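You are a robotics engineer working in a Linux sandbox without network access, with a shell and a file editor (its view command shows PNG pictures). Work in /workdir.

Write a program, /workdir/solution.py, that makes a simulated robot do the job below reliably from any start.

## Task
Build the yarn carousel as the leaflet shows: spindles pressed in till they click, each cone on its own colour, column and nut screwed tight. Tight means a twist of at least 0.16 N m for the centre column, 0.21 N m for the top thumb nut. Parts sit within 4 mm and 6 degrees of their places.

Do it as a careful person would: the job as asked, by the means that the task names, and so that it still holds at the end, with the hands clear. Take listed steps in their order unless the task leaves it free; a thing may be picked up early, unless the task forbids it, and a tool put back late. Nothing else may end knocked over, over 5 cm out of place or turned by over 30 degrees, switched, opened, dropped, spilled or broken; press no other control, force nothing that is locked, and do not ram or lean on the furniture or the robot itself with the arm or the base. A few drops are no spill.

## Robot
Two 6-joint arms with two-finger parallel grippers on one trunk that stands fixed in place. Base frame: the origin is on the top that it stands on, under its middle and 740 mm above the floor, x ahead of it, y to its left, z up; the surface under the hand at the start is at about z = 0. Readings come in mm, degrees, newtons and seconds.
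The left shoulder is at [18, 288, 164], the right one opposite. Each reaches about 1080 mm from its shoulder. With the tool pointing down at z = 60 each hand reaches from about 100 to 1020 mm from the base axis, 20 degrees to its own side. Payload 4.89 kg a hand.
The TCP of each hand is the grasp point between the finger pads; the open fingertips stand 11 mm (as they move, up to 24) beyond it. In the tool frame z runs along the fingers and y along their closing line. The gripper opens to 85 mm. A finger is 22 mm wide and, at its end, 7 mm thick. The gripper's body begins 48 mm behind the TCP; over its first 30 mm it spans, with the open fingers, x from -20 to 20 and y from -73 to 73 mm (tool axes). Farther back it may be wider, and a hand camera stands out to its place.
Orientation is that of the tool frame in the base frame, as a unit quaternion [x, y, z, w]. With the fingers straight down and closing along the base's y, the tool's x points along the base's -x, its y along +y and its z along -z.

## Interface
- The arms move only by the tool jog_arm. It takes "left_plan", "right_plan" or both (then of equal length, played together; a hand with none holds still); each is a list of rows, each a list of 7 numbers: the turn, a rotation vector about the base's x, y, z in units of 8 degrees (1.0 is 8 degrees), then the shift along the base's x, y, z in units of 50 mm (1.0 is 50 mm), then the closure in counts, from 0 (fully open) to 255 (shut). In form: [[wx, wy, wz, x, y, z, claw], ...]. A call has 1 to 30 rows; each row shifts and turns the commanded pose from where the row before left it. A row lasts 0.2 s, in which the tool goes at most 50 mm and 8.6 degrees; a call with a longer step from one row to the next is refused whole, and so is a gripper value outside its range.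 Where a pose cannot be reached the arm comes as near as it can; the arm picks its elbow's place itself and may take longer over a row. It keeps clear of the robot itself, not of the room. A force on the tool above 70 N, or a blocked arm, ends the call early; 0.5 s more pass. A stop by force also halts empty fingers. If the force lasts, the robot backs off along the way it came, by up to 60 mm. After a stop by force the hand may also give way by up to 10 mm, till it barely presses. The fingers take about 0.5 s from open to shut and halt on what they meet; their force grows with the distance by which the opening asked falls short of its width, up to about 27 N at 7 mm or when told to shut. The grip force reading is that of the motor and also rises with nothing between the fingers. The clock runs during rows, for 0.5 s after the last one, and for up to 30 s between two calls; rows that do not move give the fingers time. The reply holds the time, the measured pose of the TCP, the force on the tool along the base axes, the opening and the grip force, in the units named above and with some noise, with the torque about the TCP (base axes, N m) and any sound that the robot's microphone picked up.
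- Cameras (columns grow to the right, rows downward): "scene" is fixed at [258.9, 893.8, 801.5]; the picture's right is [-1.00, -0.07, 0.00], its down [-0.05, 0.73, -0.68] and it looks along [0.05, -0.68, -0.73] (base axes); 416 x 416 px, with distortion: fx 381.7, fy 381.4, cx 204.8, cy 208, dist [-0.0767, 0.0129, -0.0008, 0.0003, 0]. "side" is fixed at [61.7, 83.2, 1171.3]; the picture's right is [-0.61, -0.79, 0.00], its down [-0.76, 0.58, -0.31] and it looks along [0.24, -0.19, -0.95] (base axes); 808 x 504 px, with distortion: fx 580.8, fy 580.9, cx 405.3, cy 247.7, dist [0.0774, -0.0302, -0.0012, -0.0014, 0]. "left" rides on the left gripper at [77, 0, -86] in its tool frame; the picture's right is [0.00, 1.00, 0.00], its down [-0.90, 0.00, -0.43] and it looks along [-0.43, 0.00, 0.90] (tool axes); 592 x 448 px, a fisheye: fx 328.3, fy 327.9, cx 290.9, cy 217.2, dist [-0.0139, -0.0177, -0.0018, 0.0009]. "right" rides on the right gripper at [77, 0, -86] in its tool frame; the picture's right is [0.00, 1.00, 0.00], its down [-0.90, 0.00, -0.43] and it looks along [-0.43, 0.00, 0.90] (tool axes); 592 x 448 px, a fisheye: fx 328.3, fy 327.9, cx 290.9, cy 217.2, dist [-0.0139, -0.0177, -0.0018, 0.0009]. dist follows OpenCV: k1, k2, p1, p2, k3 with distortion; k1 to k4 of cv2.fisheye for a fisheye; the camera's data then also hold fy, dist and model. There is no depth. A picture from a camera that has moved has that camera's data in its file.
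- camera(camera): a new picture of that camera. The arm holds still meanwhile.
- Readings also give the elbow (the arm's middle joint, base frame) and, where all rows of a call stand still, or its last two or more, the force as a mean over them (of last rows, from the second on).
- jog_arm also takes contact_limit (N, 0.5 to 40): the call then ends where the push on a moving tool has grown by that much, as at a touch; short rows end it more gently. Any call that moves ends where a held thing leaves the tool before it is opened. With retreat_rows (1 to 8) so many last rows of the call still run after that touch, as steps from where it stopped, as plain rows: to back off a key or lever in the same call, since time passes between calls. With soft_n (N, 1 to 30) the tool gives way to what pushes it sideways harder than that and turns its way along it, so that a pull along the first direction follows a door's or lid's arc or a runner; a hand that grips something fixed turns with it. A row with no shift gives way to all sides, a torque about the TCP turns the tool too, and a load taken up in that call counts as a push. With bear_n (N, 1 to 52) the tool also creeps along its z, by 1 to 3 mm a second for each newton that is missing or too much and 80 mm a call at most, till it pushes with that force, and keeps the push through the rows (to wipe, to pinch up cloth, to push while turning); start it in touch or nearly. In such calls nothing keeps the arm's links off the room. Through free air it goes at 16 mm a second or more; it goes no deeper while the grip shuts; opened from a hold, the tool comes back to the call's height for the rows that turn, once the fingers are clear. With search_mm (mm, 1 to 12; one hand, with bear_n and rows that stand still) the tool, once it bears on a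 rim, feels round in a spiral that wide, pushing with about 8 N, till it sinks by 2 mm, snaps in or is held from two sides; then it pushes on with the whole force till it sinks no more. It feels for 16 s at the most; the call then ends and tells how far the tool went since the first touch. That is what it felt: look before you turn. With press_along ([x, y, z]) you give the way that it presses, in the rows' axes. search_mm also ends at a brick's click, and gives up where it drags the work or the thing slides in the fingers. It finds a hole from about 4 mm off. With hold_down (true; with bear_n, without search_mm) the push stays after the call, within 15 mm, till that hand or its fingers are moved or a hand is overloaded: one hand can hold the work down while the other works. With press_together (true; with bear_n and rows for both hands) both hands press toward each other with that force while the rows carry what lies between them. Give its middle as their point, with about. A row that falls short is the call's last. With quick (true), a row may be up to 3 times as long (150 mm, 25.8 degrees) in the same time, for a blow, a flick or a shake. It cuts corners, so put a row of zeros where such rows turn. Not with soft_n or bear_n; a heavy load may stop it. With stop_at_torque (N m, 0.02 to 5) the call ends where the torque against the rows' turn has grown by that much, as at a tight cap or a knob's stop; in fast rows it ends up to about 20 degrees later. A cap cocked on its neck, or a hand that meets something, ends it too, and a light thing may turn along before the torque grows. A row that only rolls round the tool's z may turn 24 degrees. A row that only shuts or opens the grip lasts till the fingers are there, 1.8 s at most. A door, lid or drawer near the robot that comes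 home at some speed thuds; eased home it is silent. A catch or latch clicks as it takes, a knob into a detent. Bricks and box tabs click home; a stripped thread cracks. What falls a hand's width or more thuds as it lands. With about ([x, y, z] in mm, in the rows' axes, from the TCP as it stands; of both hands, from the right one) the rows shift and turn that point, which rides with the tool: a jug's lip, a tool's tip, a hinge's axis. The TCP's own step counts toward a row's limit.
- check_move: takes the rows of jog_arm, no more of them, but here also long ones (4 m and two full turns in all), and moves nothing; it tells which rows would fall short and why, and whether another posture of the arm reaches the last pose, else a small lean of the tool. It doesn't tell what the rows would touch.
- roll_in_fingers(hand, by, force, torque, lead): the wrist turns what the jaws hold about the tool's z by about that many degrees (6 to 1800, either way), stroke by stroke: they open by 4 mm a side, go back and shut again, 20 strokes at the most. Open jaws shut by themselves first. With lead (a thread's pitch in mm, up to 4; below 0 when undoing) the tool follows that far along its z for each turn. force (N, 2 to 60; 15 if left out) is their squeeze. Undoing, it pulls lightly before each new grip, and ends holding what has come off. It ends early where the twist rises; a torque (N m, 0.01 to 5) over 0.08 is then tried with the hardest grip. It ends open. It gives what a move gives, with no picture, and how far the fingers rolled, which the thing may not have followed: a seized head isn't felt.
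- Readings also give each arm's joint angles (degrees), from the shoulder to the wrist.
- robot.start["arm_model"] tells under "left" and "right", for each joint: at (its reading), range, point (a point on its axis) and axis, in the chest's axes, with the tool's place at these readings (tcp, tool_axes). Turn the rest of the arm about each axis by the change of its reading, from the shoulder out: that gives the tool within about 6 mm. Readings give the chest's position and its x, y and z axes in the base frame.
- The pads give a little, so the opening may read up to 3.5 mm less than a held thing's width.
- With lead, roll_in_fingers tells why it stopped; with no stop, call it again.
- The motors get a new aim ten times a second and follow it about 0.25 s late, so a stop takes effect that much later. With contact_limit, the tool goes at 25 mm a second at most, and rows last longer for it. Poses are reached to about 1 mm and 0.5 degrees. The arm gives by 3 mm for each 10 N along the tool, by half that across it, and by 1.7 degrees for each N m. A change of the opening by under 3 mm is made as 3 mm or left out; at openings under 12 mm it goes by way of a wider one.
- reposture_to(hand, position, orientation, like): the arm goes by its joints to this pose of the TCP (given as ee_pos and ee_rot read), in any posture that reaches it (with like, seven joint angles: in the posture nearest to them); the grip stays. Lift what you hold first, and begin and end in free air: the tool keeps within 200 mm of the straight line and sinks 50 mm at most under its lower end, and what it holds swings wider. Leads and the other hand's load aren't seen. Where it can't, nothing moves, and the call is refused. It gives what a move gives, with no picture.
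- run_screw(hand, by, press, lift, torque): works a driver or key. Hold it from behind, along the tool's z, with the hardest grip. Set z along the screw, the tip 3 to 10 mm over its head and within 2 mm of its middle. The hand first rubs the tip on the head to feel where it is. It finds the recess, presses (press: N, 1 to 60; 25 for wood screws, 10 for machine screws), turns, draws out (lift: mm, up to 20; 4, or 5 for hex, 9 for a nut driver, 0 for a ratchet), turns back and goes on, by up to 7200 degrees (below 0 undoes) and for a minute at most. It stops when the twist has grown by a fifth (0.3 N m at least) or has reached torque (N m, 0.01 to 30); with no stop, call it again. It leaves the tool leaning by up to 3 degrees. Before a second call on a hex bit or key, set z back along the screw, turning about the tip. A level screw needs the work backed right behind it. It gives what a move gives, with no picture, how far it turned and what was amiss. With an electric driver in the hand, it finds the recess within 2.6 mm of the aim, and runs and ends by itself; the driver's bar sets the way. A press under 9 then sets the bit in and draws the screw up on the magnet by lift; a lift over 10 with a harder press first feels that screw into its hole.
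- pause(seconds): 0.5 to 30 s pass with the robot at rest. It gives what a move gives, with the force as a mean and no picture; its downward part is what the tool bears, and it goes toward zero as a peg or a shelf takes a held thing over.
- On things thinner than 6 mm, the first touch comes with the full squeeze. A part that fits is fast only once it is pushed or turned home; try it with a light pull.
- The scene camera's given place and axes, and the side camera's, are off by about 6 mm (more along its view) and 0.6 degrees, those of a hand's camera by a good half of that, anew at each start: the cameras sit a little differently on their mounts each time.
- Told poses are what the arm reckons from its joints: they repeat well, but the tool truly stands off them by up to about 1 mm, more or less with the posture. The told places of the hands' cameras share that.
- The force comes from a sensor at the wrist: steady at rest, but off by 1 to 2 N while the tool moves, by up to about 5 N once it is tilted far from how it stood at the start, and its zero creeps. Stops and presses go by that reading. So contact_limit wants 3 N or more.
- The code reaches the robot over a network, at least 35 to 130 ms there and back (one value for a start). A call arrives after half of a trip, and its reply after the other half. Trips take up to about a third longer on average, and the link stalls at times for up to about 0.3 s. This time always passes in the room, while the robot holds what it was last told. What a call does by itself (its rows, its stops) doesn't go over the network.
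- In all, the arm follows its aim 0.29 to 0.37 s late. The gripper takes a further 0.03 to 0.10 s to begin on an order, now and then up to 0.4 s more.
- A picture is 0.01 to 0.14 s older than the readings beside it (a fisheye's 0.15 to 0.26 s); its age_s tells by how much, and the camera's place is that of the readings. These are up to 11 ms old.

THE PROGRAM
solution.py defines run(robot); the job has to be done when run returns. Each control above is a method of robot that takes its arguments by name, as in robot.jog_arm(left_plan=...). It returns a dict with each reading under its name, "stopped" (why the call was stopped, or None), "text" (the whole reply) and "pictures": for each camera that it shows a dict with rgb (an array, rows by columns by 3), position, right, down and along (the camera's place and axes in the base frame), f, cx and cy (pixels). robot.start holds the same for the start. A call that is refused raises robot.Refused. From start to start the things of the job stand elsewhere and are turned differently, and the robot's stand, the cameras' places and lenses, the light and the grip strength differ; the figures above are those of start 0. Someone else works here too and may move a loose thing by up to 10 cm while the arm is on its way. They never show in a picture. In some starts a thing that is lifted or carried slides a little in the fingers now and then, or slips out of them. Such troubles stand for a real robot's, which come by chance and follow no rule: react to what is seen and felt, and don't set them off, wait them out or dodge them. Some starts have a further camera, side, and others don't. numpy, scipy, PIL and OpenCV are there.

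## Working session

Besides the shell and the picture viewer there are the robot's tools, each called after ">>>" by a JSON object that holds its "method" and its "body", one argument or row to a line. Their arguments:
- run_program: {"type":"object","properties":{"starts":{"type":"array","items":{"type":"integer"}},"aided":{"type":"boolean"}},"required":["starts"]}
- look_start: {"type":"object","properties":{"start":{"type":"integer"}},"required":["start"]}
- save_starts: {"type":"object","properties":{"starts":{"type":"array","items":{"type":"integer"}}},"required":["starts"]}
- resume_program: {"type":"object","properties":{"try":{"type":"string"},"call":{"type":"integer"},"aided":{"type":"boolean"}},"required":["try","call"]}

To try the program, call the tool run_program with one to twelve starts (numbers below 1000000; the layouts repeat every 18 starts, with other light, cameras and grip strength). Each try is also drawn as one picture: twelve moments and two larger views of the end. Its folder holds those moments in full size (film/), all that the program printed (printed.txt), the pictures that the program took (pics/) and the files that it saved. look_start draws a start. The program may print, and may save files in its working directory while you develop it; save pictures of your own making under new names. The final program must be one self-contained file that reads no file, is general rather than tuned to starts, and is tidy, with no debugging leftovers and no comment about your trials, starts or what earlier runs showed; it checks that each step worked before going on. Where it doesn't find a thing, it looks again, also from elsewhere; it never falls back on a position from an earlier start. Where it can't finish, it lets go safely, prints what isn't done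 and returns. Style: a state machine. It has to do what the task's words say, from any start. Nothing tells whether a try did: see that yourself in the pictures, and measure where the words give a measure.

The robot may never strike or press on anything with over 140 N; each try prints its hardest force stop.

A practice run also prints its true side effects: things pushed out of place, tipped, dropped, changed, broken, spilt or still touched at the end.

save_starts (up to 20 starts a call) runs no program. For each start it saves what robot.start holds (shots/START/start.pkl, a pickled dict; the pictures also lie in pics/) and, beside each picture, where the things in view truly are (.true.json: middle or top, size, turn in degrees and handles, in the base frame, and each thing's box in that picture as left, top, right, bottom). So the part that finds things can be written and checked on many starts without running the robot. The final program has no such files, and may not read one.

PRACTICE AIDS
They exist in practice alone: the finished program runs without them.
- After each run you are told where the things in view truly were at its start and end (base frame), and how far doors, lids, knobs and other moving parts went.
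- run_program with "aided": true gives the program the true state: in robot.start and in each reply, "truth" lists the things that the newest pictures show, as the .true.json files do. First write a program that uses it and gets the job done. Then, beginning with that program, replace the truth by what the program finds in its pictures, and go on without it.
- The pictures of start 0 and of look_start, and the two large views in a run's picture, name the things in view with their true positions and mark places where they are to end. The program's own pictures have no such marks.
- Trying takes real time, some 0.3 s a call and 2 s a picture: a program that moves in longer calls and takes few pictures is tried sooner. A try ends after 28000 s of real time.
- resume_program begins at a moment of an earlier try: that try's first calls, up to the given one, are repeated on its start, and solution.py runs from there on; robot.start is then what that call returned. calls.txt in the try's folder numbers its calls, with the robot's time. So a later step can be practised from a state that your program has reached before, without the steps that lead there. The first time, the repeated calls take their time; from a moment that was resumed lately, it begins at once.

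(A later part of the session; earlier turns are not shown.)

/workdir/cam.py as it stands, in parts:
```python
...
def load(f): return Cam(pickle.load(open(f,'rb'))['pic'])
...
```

View /workdir/v/a.png

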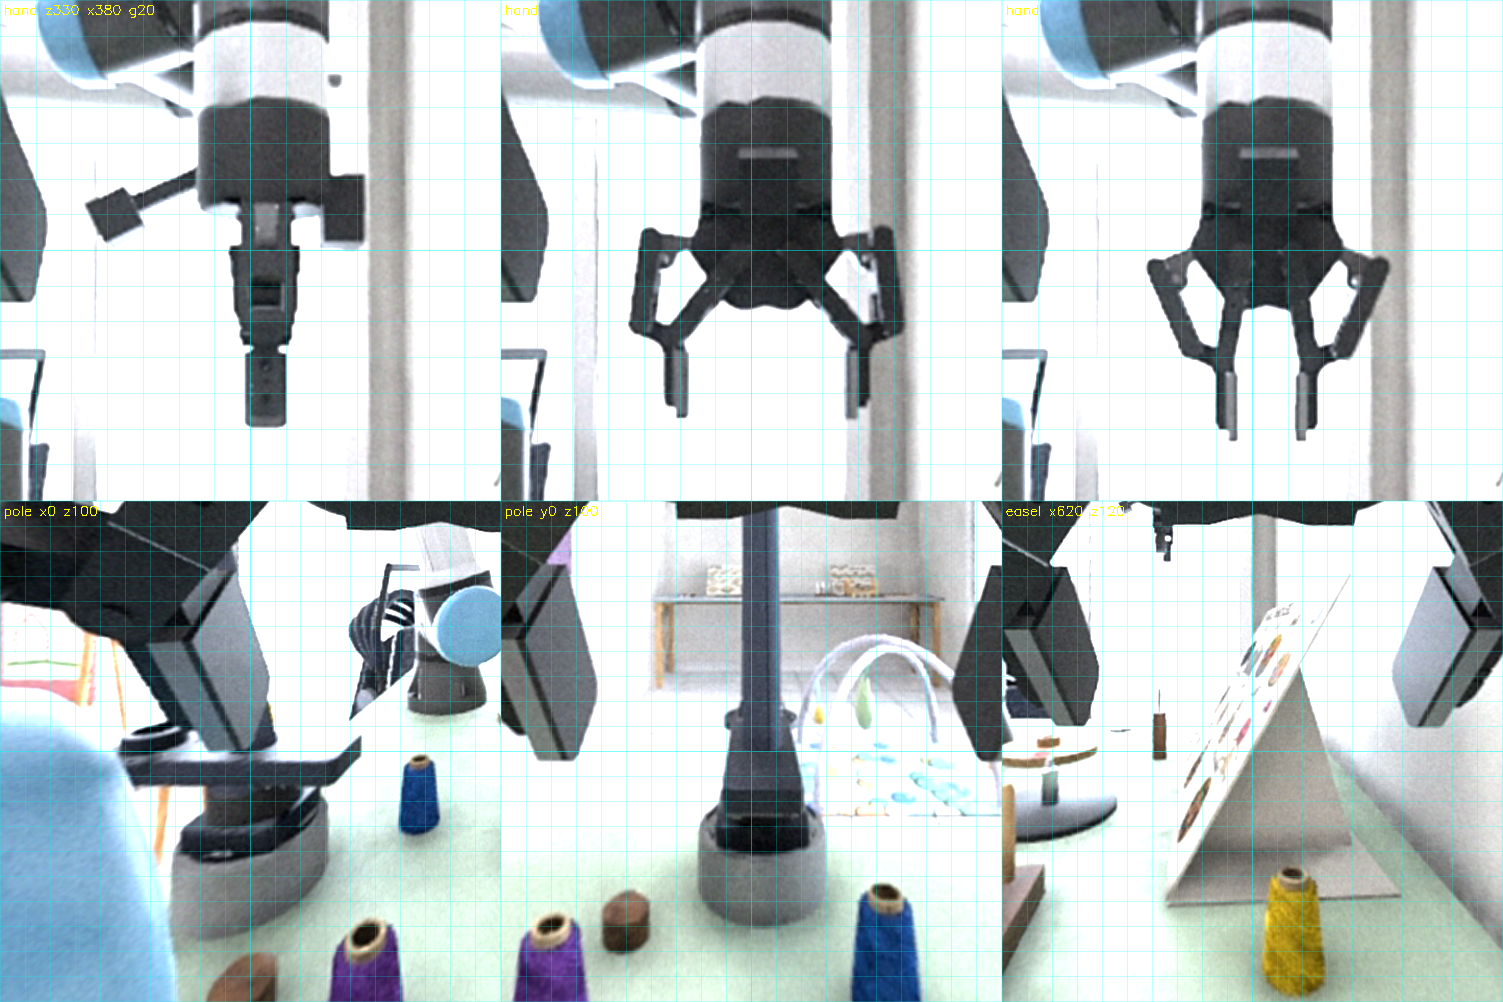

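```bash
cd /workdir; ls; cat xlib.py; cat cam.py; cat mont.py; ls runs
```

```text
cam.py
mont.py
pics
runs
shots
solution.py
start0
v
xlib.py
import numpy as np, cv2, pickle, json
from scipy.spatial.transform import Rotation as Rot
DOWN=Rot.from_quat([0,1,0,0])
def ori(yaw=0,pitch=0):
    return Rot.from_euler('z',yaw,degrees=True)*Rot.from_euler('y',-pitch,degrees=True)*DOWN
def cnt(w): return int(np.clip(round(255*(1-w/85.)),0,255))
class X:
    def __init__(s,robot,claw=None):
        s.r=robot; s.last=robot.start; s.claw=claw or {'left':0,'right':0}; s.cmd={}
        if 'left_ee_pos' not in s.last: s.last=robot.pause(seconds=.5)
        for h in ('left','right'): s.sync(h)
    def sync(s,h): s.cmd[h]=[s.pos(h),s.rot(h)]
    def pos(s,h): return np.array(s.last[h+'_ee_pos'],float)
    def rot(s,h): return Rot.from_quat(s.last[h+'_ee_rot'])
    def jog(s,h,rows,**k):
        s.last=s.r.jog_arm(**{h+'_plan':[list(map(float,r)) for r in rows]},**k)
        for r in rows:
            s.cmd[h][0]=s.cmd[h][0]+np.array(r[3:6])*50; s.cmd[h][1]=Rot.from_rotvec(np.array(r[:3])*8.,degrees=True)*s.cmd[h][1]
        if s.last['stopped'] or 'bear_n' in k or 'soft_n' in k or np.linalg.norm(s.cmd[h][0]-s.pos(h))>1.6: s.sync(h)
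        return s.last
    def move(s,h,p=None,R=None,claw=None,step=40,astep=7,still=0,**k):
        if claw is not None: s.claw[h]=claw
        d=np.zeros(3) if p is None else np.array(p,float)-s.cmd[h][0]
        w=np.zeros(3) if R is None else (R*s.cmd[h][1].inv()).as_rotvec(degrees=True)
        n=int(max(1,np.ceil(np.linalg.norm(d)/step),np.ceil(np.linalg.norm(w)/astep)))
        rows=[list(w/n/8)+list(d/n/50)+[s.claw[h]]]*n+[[0]*6+[s.claw[h]]]*still
        for i in range(0,len(rows),30):
            r=s.jog(h,rows[i:i+30],**k)
            if r['stopped']: break
        return r
    def rel(s,h,d,**k): return s.move(h,s.cmd[h][0]+np.array(d,float),**k)
    def still(s,h,n,**k): return s.jog(h,[[0]*6+[s.claw[h]]]*n,**k)
    def pic(s,c,name):
        r=s.r.camera(camera=c); p=r['pictures'][c]
        pickle.dump({'pic':p,'truth':r.get('truth'),'last':{k:v for k,v in s.last.items() if k!='pictures'}},open(name+'.pkl','wb'))
        cv2.imwrite(name+'.png',p['rgb'][:,:,::-1]); return p
    def truth(s,name):
        return [(t['centre'],t['yaw'],t['tilt']) for t in s.last.get('truth',[]) if name in t['name']]
    def show(s,h,tag='',name=None):
        l=s.last
        extra=[x for x in l['text'].split('\n') if not x.startswith(('t:','left_','right_','chest','stops so','left joints','right joints'))]
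        print(tag,'t',l['t'],'p',l[h+'_ee_pos'],'F',l[h+'_wrist_force'],'T',l[h+'_wrist_torque'],'op',l[h+'_opening'],'|',' / '.join(extra)[:330].replace('stopped in row','row').replace('the force on the tool changed by as much as was asked; the commanded pose now lies on the row\'s line, as far along as the tool got','CONTACT'),s.truth(name) if name else '')
import numpy as np, cv2, pickle
class Cam:
    def __init__(s,p):
        s.p=p; s.rgb=p['rgb']; s.o=np.array(p['position'],float)
        s.R=np.array([p['right'],p['down'],p['along']],float)
        s.K=np.array([[p['f'],0,p['cx']],[0,p.get('fy',p['f']),p['cy']],[0,0,1.]]); s.d=np.array(p['dist'],float); s.fish=p['model']=='fisheye'
    def proj(s,P):
        q=(np.asarray(P,float)-s.o)@s.R.T
        if s.fish:
            r=np.hypot(q[...,0],q[...,1])+1e-9; t=np.arctan2(r,q[...,2]); t2=t*t; k=s.d
            m=t*(1+t2*(k[0]+t2*(k[1]+t2*(k[2]+t2*k[3]))))/r
            x,y=q[...,0]*m,q[...,1]*m
        else:
            x=q[...,0]/q[...,2];y=q[...,1]/q[...,2];r2=x*x+y*y;k=s.d
            m=1+r2*(k[0]+r2*(k[1]+r2*k[4]))
            x,y=x*m+2*k[2]*x*y+k[3]*(r2+2*x*x),y*m+k[2]*(r2+2*y*y)+2*k[3]*x*y
        return np.stack([x*s.K[0,0]+s.K[0,2],y*s.K[1,1]+s.K[1,2]],-1)
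    def ray(s,uv):
        uv=np.asarray(uv,float).reshape(-1,1,2)
        n=(cv2.fisheye.undistortPoints(uv,s.K,s.d) if s.fish else cv2.undistortPoints(uv,s.K,s.d)).reshape(-1,2)
        d=np.c_[n,np.ones(len(n))]@s.R
        return d/np.linalg.norm(d,axis=1,keepdims=True)
    def hit(s,uv,z):
        d=s.ray(uv); return s.o+d*((z-s.o[2])/d[:,2:3])
    def plane(s,c,a,b,half,res):
        g=np.arange(-half,half+res/2,res); A,B=np.meshgrid(g,g)
        P=np.array(c,float)+A[...,None]*np.array(a,float)+B[...,None]*np.array(b,float)
        uv=s.proj(P).astype(np.float32)
        return cv2.remap(s.rgb,uv[...,0],uv[...,1],cv2.INTER_CUBIC)
def load(f): return Cam(pickle.load(open(f,'rb'))['pic'])
def grid(im,half,res,step=10,gain=1.4):
    im=np.clip(im[:,:,::-1]*gain,0,255).astype(np.uint8).copy(); n=im.shape[0]
    for v in np.arange(-(half//step)*step,half+.1,step):
        k=int(round((v+half)/res))
        ov=im.copy(); cv2.line(ov,(k,0),(k,n),(255,255,0),1); cv2.line(ov,(0,k),(n,k),(255,255,0),1)
        im=cv2.addWeighted(ov,.5 if v==0 else .22,im,.5 if v==0 else .78,0)
    return im
import sys,cv2,numpy as np
def mont(files,cols,out,scale=1.0,labels=None):
    ims=[]
    for i,f in enumerate(files):
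        im=cv2.imread(f) if isinstance(f,str) else f.copy()
        if im is None: continue
        if scale!=1: im=cv2.resize(im,None,fx=scale,fy=scale,interpolation=cv2.INTER_AREA if scale<1 else cv2.INTER_CUBIC)
        lab=labels[i] if labels else (f[-28:] if isinstance(f,str) else str(i))
        cv2.putText(im,lab,(3,14),0,0.45,(0,255,255),1)
        ims.append(im)
    h=max(i.shape[0] for i in ims);w=max(i.shape[1] for i in ims)
    rows=(len(ims)+cols-1)//cols
    M=np.zeros((rows*h,cols*w,3),np.uint8)
    for k,im in enumerate(ims):
        M[k//cols*h:k//cols*h+im.shape[0],k%cols*w:k%cols*w+im.shape[1]]=im
    cv2.imwrite(out,M)
if __name__=='__main__':
    mont(sys.argv[4:],int(sys.argv[2]),sys.argv[1],float(sys.argv[3]))
002_start0
003_start0
004_start0
005_start0
006_start0
007_start0
008_start0
009_start0
010_start0
011_start0
012_start0
013_start0
014_start0
015_start0
016_start0
```

View /workdir/start0/pics/000_scene.png

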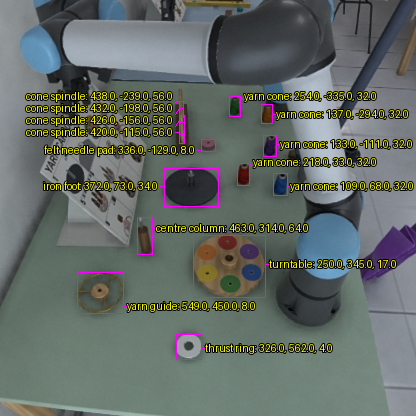

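View /workdir/start0/pics/000_side.png

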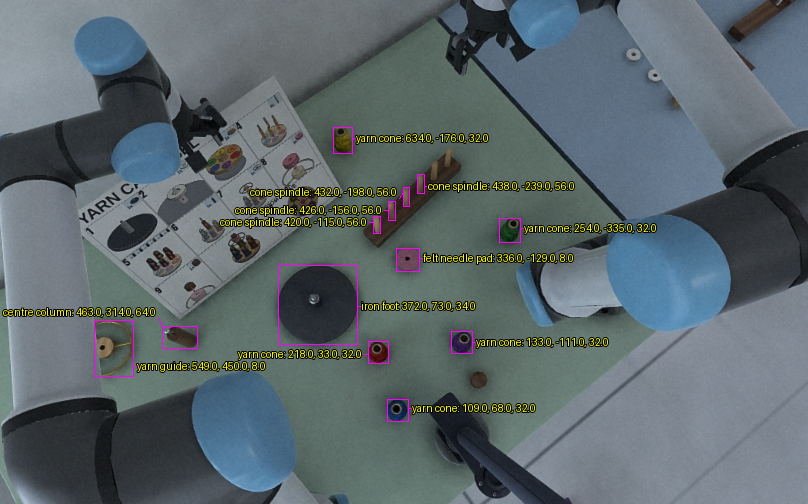

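```bash
cd /workdir; ls shots/1 shots/1/pics; python3 - <<'E'
import json,glob,pickle
s=pickle.load(open('shots/1/start.pkl','rb'))
print(s.keys())
print(s['arm_model'])
print({k:(v if k!='rgb' else v.shape) for k,v in s['pictures']['left'].items()})
print(open(glob.glob('shots/1/pics/*scene*.true.json')[0]).read()[:1500])
E
```

```text
shots/1:
pics
start.pkl

shots/1/pics:
000_left.json
000_left.png
000_left.true.json
000_right.json
000_right.png
000_right.true.json
000_scene.json
000_scene.png
000_scene.true.json
000_side.json
000_side.png
000_side.true.json
dict_keys(['stopped', 'text', 't', 'left_ee_pos', 'left_ee_rot', 'left_wrist_force', 'left_wrist_torque', 'left_opening', 'left_gripper_force', 'left_joint angles', 'left_elbow', 'right_ee_pos', 'right_ee_rot', 'right_wrist_force', 'right_wrist_torque', 'right_opening', 'right_gripper_force', 'right_joint angles', 'right_elbow', 'chest position', 'chest axes', 'pictures', 'arm_model'])
{'left': {'at': [22.95, 14.39, 0.0, 78.9, 93.29, 90.01, 22.94], 'range': [[-170.0, 170.0], [-95.0, 112.0], [0.0, 0.0], [2.0, 164.0], [-66.0, 273.0], [-170.0, 170.0], [-175.0, 175.0]], 'point': [[60.0, 420.0, 0.0], [6.2, 292.9, 0.0], [6.2, 292.9, 0.0], [154.5, 372.4, 411.7], [514.9, 219.8, 389.2], [465.4, 102.8, 389.2], [557.5, 63.9, 289.2]], 'axis': [[0.0, 0.0, -1.0], [0.3899, 0.9209, 0.0], [0.0, 0.0, 0.0], [0.3899, 0.9209, 0.0], [-0.3899, -0.9209, 0.0], [0.9209, -0.3899, -0.0001], [0.0, -0.0002, 1.0]], 'slides': [False, False, False, False, False, False, False], 'tcp': [557.5, 63.9, 147.1], 'tool_axes': [[-1.0, 0.0001, 0.0], [0.0001, 1.0, 0.0002], [0.0, 0.0002, -1.0]]}, 'right': {'at': [-25.87, 1.57, 0.0, 97.83, 99.4, 89.99, -25.88], 'range': [[-170.0, 170.0], [-95.0, 112.0], [0.0, 0.0], [2.0, 164.0], [-66.0, 273.0], [-170.0, 170.0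], [-175.0, 175.0]], 'point': [[60.0, -420.0, 0.0], [120.2, -295.8, 0.0], [120.2, -295.8, 0.0], [73.5, -418.8, 424.9], [421.5, -587.5, 360.9], [476.9, -473.3, 360.9], [566.9, -516.9, 260.9]], 'axis': [[0.0, 0.0, 1.0], [0.4364, 0.8998, 0.0], [0.0, 0.0, 0.0], [0.4364, 0.8998, 0.0], [-0.4364, -0.8998, 0.0], [-0.8998, 0.4364, -0.0001], [0.0002, 0.0, -1.0]], 'slides': [False, False, False, False, False, False, False], 'tcp': [566.9, -516.9, 118.9], 'tool_axes': [[-1.0, -0.0002, -0.0002], [-0.0002, 1.0, 0.0], [0.0002, 0.0, -1.0]]}}
{'position': array([480.7,  63.5, 397.1]), 'right': array([-7.e-04,  1.e+00,  2.e-04]), 'down': array([9.032e-01, 6.000e-04, 4.293e-01]), 'along': array([ 4.293e-01,  5.000e-04, -9.032e-01]), 'f': 328.3, 'cx': 290.9, 'cy': 217.2, 'fy': 327.9, 'dist': array([-0.0139, -0.0177, -0.0018,  0.0009]), 'model': 'fisheye', 'age_s': 0.226, 'rgb': (448, 592, 3)}
{"time_s": 0.0, "things": [{"name": "iron foot", "centre": [306.0, 79.0, 34.0], "size": [160.0, 160.0, 68.0], "yaw": 4.0, "tilt": 0, "foot_top_z": [0.0, 68.0], "box": [145, 204, 185, 242]}, {"name": "thrust ring", "centre": [219.0, 501.0, 4.0], "size": [54.0, 51.0, 8.0], "yaw": 56.0, "tilt": 0, "foot_top_z": [0.0, 8.0], "box": [57, 235, 70, 247]}, {"name": "turntable", "centre": [261.0, 314.0, 17.0], "size": [176.0, 176.0, 34.0], "yaw": 30.0, "tilt": 0, "foot_top_z": [0.0, 34.0], "box": [86, 211, 129, 254]}, {"name": "yarn cone", "centre": [252.0, -312.0, 32.0], "size": [39.0, 37.0, 64.0], "yaw": 104.0, "tilt": 0, "foot_top_z": [0.0, 64.0], "box": [255, 233, 266, 243]}, {"name": "yarn cone", "centre": [257.0, -48.0, 32.0], "size": [39.0, 37.0, 64.0], "yaw": -147.0, "tilt": 0, "foot_top_z": [0.0, 64.0], "box": [191, 231, 200, 240]}, {"name": "yarn cone", "centre": [522.0, -257.0, 32.0], "size": [39.0, 37.0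, 64.0], "yaw": 41.0, "tilt": 0, "foot_top_z": [0.0, 64.0], "box": [242, 168, 251, 180]}, {"name": "yarn cone", "centre": [95.0, -93.0, 32.0], "size": [39.0, 37.0, 64.0], "yaw": 142.0, "tilt": 0, "foot_top_z": [0.0, 64.0], "box": [200, 271, 210, 281]}, {"name": "yarn cone", "centre": [314.0, -199.0, 32.0], "size": [39.0, 37.0, 64.0], "yaw": -87.0, "tilt": 0, "foot_top_z": [0.0, 64.0], "box": [228, 218, 237, 228]}, {"name": "yarn cone", "centre": [552.0, -383.0, 32.0], "size": [39.0, 37.0, 64.0], "yaw": -87.0, "tilt": 0, "foot_top_z": [0.0, 64.0], "box": [271, 162, 282, 174]},
```

```bash
cd /workdir; python3 - <<'E'
import json,glob,pickle
for i in range(18):
    T={}
    for f in glob.glob(f'shots/{i}/pics/*.true.json'):
        d=json.load(open(f))
        L=d if isinstance(d,list) else d.get('things',d)
        for t in L:
            c=t.get('centre') or t.get('middle')
            T[(t['name'],tuple(round(x) for x in c))]=t.get('yaw')
    s=pickle.load(open(f'shots/{i}/start.pkl','rb'))
    print(i,s['left_ee_pos'],s['right_ee_pos'],list(s['pictures']))
    print('   ','; '.join(f"{k[0].split()[-1]} {k[1][0]},{k[1][1]}" for k in sorted(T)))
E
```

```text
0 [640.6, 94.3, 271.1] [487.2, -405.2, 296.0] ['scene', 'right', 'left', 'side']
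    column 463,314; spindle 420,-115; spindle 426,-156; spindle 432,-198; spindle 438,-239; pad 336,-129; foot 372,73; ring 326,562; turntable 250,345; cone 109,68; cone 133,-111; cone 137,-294; cone 218,33; cone 254,-335; cone 634,-176; guide 549,450
1 [557.5, 63.8, 311.1] [566.9, -517.0, 282.9] ['scene', 'right', 'left', 'side']
    column 527,344; spindle 435,-201; spindle 435,-159; spindle 435,-117; spindle 435,-75; pad 384,-359; foot 306,79; ring 219,501; turntable 261,314; cone 95,-93; cone 252,-312; cone 257,-48; cone 314,-199; cone 522,-257; cone 552,-383; guide 384,555
2 [472.2, -52.3, 278.7] [430.9, -505.7, 247.3] ['scene', 'right', 'left', 'side']
    column 385,218; spindle 330,-358; spindle 333,-316; spindle 336,-274; spindle 340,-232; pad 495,-403; foot 245,-48; ring 236,394; turntable 130,216; cone 88,-125; cone 237,-330; cone 384,-155; cone 389,-71; cone 418,-382; cone 521,-253; guide 471,367
3 [558.1, 57.5, 317.5] [587.0, -485.0, 306.5] ['scene', 'right', 'left', 'side']
    column 435,186; spindle 430,-221; spindle 437,-180; spindle 445,-139; spindle 452,-97; pad 531,-258; foot 175,-12; ring 310,390; turntable 256,184; cone 178,-208; cone 259,-131; cone 320,18; cone 349,-446; cone 441,29; cone 610,-340; guide 536,401
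4 [546.5, 125.2, 258.8] [504.9, -243.7, 342.8] ['scene', 'right', 'left', 'side']
    column 520,335; spindle 393,-69; spindle 393,-27; spindle 394,-153; spindle 394,-111; pad 183,-263; foot 214,144; ring 153,579; turntable 272,391; cone 130,-51; cone 156,-149; cone 277,-207; cone 340,78; cone 364,168; cone 544,-203; guide 295,591
5 [469.4, -69.4, 246.8] [495.7, -632.8, 344.8] ['scene', 'right', 'left', 'side']
    column 412,214; spindle 410,-204; spindle 416,-162; spindle 422,-121; spindle 428,-79; pad 368,-445; foot 190,-47; ring 449,24; turntable 199,221; cone 163,-563; cone 192,-400; cone 251,-177; cone 254,-293; cone 518,-415; cone 548,-324; guide 415,325
6 [554.2, 90.1, 274.0] [471.1, -365.3, 312.5] ['scene', 'right', 'left', 'side']
    column 461,279; spindle 437,-188; spindle 439,-146; spindle 441,-105; spindle 442,-63; pad 463,-456; foot 248,45; ring 487,407; turntable 306,284; cone 117,-194; cone 292,-406; cone 345,-116; cone 346,-248; cone 463,-336; cone 532,-316; guide 212,501
7 [546.1, 128.7, 338.1] [653.4, -281.8, 271.7] ['scene', 'right', 'left', 'side']
    column 419,391; spindle 416,-221; spindle 416,-179; spindle 417,-137; spindle 418,-95; pad 214,-64; foot 241,76; ring 485,144; turntable 246,490; cone 81,-235; cone 115,-315; cone 264,-347; cone 289,-58; cone 340,-241; cone 448,-12; guide 462,523
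8 [538.8, 156.9, 341.6] [629.7, -284.7, 286.6] ['scene', 'right', 'left', 'side']
    column 502,400; spindle 448,-184; spindle 451,-142; spindle 455,-100; spindle 459,-59; pad 199,-95; foot 384,132; ring 451,308; turntable 122,208; cone 102,-203; cone 141,-292; cone 245,42; cone 247,-253; cone 352,-177; cone 375,-301; guide 330,603
9 [560.1, 23.0, 349.4] [610.2, -415.9, 245.2] ['scene', 'right', 'left', 'side']
    column 435,205; spindle 400,-107; spindle 402,-149; spindle 405,-191; spindle 407,-233; pad 313,-182; foot 361,57; ring 250,552; turntable 276,290; cone 50,-204; cone 222,78; cone 255,-74; cone 268,-307; cone 319,-404; cone 572,-308; guide 527,471
10 [558.2, 57.0, 320.3] [602.1, -349.9, 344.3] ['scene', 'right', 'left', 'side']
    column 438,327; spindle 414,-59; spindle 418,-101; spindle 422,-143; spindle 426,-185; pad 249,-449; foot 282,83; ring 453,102; turntable 238,307; cone 106,28; cone 111,-111; cone 253,-211; cone 328,-104; cone 522,-169; cone 560,-273; guide 468,466
11 [473.8, -30.0, 248.8] [408.0, -525.9, 300.8] ['scene', 'right', 'left', 'side']
    column 412,101; spindle 435,-401; spindle 435,-359; spindle 435,-317; spindle 435,-275; pad 254,-506; foot 324,-91; ring 207,265; turntable 155,102; cone 166,-241; cone 186,-345; cone 190,-117; cone 276,-256; cone 297,-640; cone 608,-434; guide 339,214
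12 [560.2, 36.4, 251.0] [582.6, -546.5, 321.8] ['scene', 'right', 'left', 'side']
    column 486,352; spindle 435,-201; spindle 435,-159; spindle 435,-117; spindle 435,-75; pad 353,-226; foot 186,108; ring 249,467; turntable 341,307; cone 213,-214; cone 256,-300; cone 330,-143; cone 380,79; cone 536,-233; cone 629,-303; guide 424,497
13 [560.6, -16.6, 329.7] [530.2, -589.2, 262.0] ['scene', 'right', 'left', 'side']
    column 466,241; spindle 421,-305; spindle 424,-263; spindle 427,-221; spindle 430,-179; pad 294,-420; foot 361,-53; ring 448,310; turntable 198,182; cone 91,-87; cone 95,-185; cone 216,-215; cone 345,-215; cone 398,-556; cone 575,-353; guide 292,435
14 [466.3, -88.0, 296.2] [408.2, -462.3, 289.2] ['scene', 'right', 'left', 'side']
    column 467,102; spindle 290,-339; spindle 309,-377; spindle 327,-415; spindle 345,-453; pad 59,-165; foot 303,-126; ring 252,273; turntable 217,87; cone 152,-211; cone 202,-529; cone 327,-595; cone 394,-271; cone 445,-167; cone 481,-406; guide 420,389
15 [474.7, -13.7, 289.2] [475.9, -529.1, 334.4] ['scene', 'right', 'left', 'side']
    column 488,216; spindle 431,-184; spindle 433,-226; spindle 435,-268; spindle 438,-310; pad 319,-228; foot 273,-57; ring 263,429; turntable 109,209; cone 220,-201; cone 344,-558; cone 346,-311; cone 392,189; cone 473,-513; cone 507,-387; guide 487,357
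16 [465.6, -92.3, 259.0] [163.8, -804.6, 302.9] ['scene', 'right', 'left', 'side']
    column 389,84; spindle 435,-401; spindle 435,-359; spindle 435,-317; spindle 435,-275; pad 338,-495; foot 283,-107; ring 332,233; turntable 144,117; cone 139,-538; cone 218,-319; cone 302,-231; cone 310,-649; cone 433,-130; cone 579,-379; guide 447,221
17 [387.3, -30.9, 333.4] [481.9, -530.4, 325.1] ['scene', 'right', 'left', 'side']
    column 522,278; spindle 345,-330; spindle 364,-292; spindle 383,-255; spindle 402,-217; pad 514,-394; foot 283,7; ring 251,441; turntable 302,249; cone 106,-42; cone 165,-145; cone 206,-226; cone 394,-487; cone 415,8; cone 528,-285; guide 542,417
```

```bash
cd /workdir; ls runs/016_start0 runs/016_start0/pics | head -30; cat runs/016_start0/pics/001*.json | head -c 900; echo; grep -h -i "check_move" runs/*/calls.txt | head -3 | cut -c1-400; grep -h -i "fall short\|out of reach" runs/*/printed.txt | head -8 | cut -c1-600
```

```text
runs/016_start0:
calls.txt
easel_a.pkl
easel_a.png
film
film.png
hand_a.pkl
hand_a.png
hand_b.pkl
hand_b.png
hand_c.pkl
hand_c.png
pics
pole_a.pkl
pole_a.png
pole_b.pkl
pole_b.png
printed.txt
solution.py

runs/016_start0/pics:
000_left.json
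000_left.png
000_right.json
000_right.png
000_scene.json
000_scene.png
000_side.json
000_side.png
006_right.json

4 5.6 s check_move
8 9.5 s check_move
9 9.6 s check_move
left hand would fall short: row 1 (row 1: the arm would meet the robot's body; short by 27.0 mm and 0.0 degrees; no clear posture reaches the last pose from here; it does with the tool turned by [-13.0, 8.0, 0.0] degrees about the base axes) dict_keys(['stopped', 'text', 'left hand would fall short', 'truth', 'pictures'])
left hand out of reach, approached as far as the arm can: row 4 (row 4: the arm would meet the robot's body; short by 8.0 mm and 0.0 degrees)
left hand out of reach, approached as far as the arm can: row 1 (row 1: the arm would meet the robot's body; short by 9.0 mm and 0.0 degrees)
[250, 345, 41] -90 left hand would fall short: row 2 (row 2: the arm would meet the robot's body; short by 119.0 mm and 0.0 degrees; no clear posture reaches the last pose from here; it does with the tool turned by [0.0, 15.0, 0.0] degrees about the base axes)
[250, 345, 41] 90 left hand would fall short: row 2 (row 2: the arm would meet the robot's body; short by 120.0 mm and 0.0 degrees; no clear posture reaches the last pose from here; it does with the tool turned by [-11.0, 11.0, 0.0] degrees about the base axes)
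[250, 345, 41] 170 left hand would fall short: row 1, 2 (row 1: joint 6 at its end (1 is at the shoulder); short by 1.0 mm and 33.0 degrees; no clear posture reaches the last pose from here; it does with the tool turned by [9.0, -12.0, 0.0] degrees about the base axes)
[200, 420, 30] 0 left hand would fall short: row 1, 2 (row 1: the arm would meet the robot's body; short by 59.0 mm and 20.0 degrees; no clear posture reaches the last pose from here; it does with the tool turned by [0.0, 30.0, 0.0] degrees about the base axes)
[200, 420, 30] 90 left hand would fall short: row 1, 2 (row 1: the arm would meet the robot's body; short by 24.0 mm and 32.0 degrees; no clear posture reaches the last pose from here)cat: 'runs/016_start0/pics/001*.json': No such file or directory
```

```bash
cd /workdir; python3 mont.py v/a.png 6 0.5 $(for i in $(seq 0 17); do echo shots/$i/pics/000_left.png; done)
```

```text
(no output)
```

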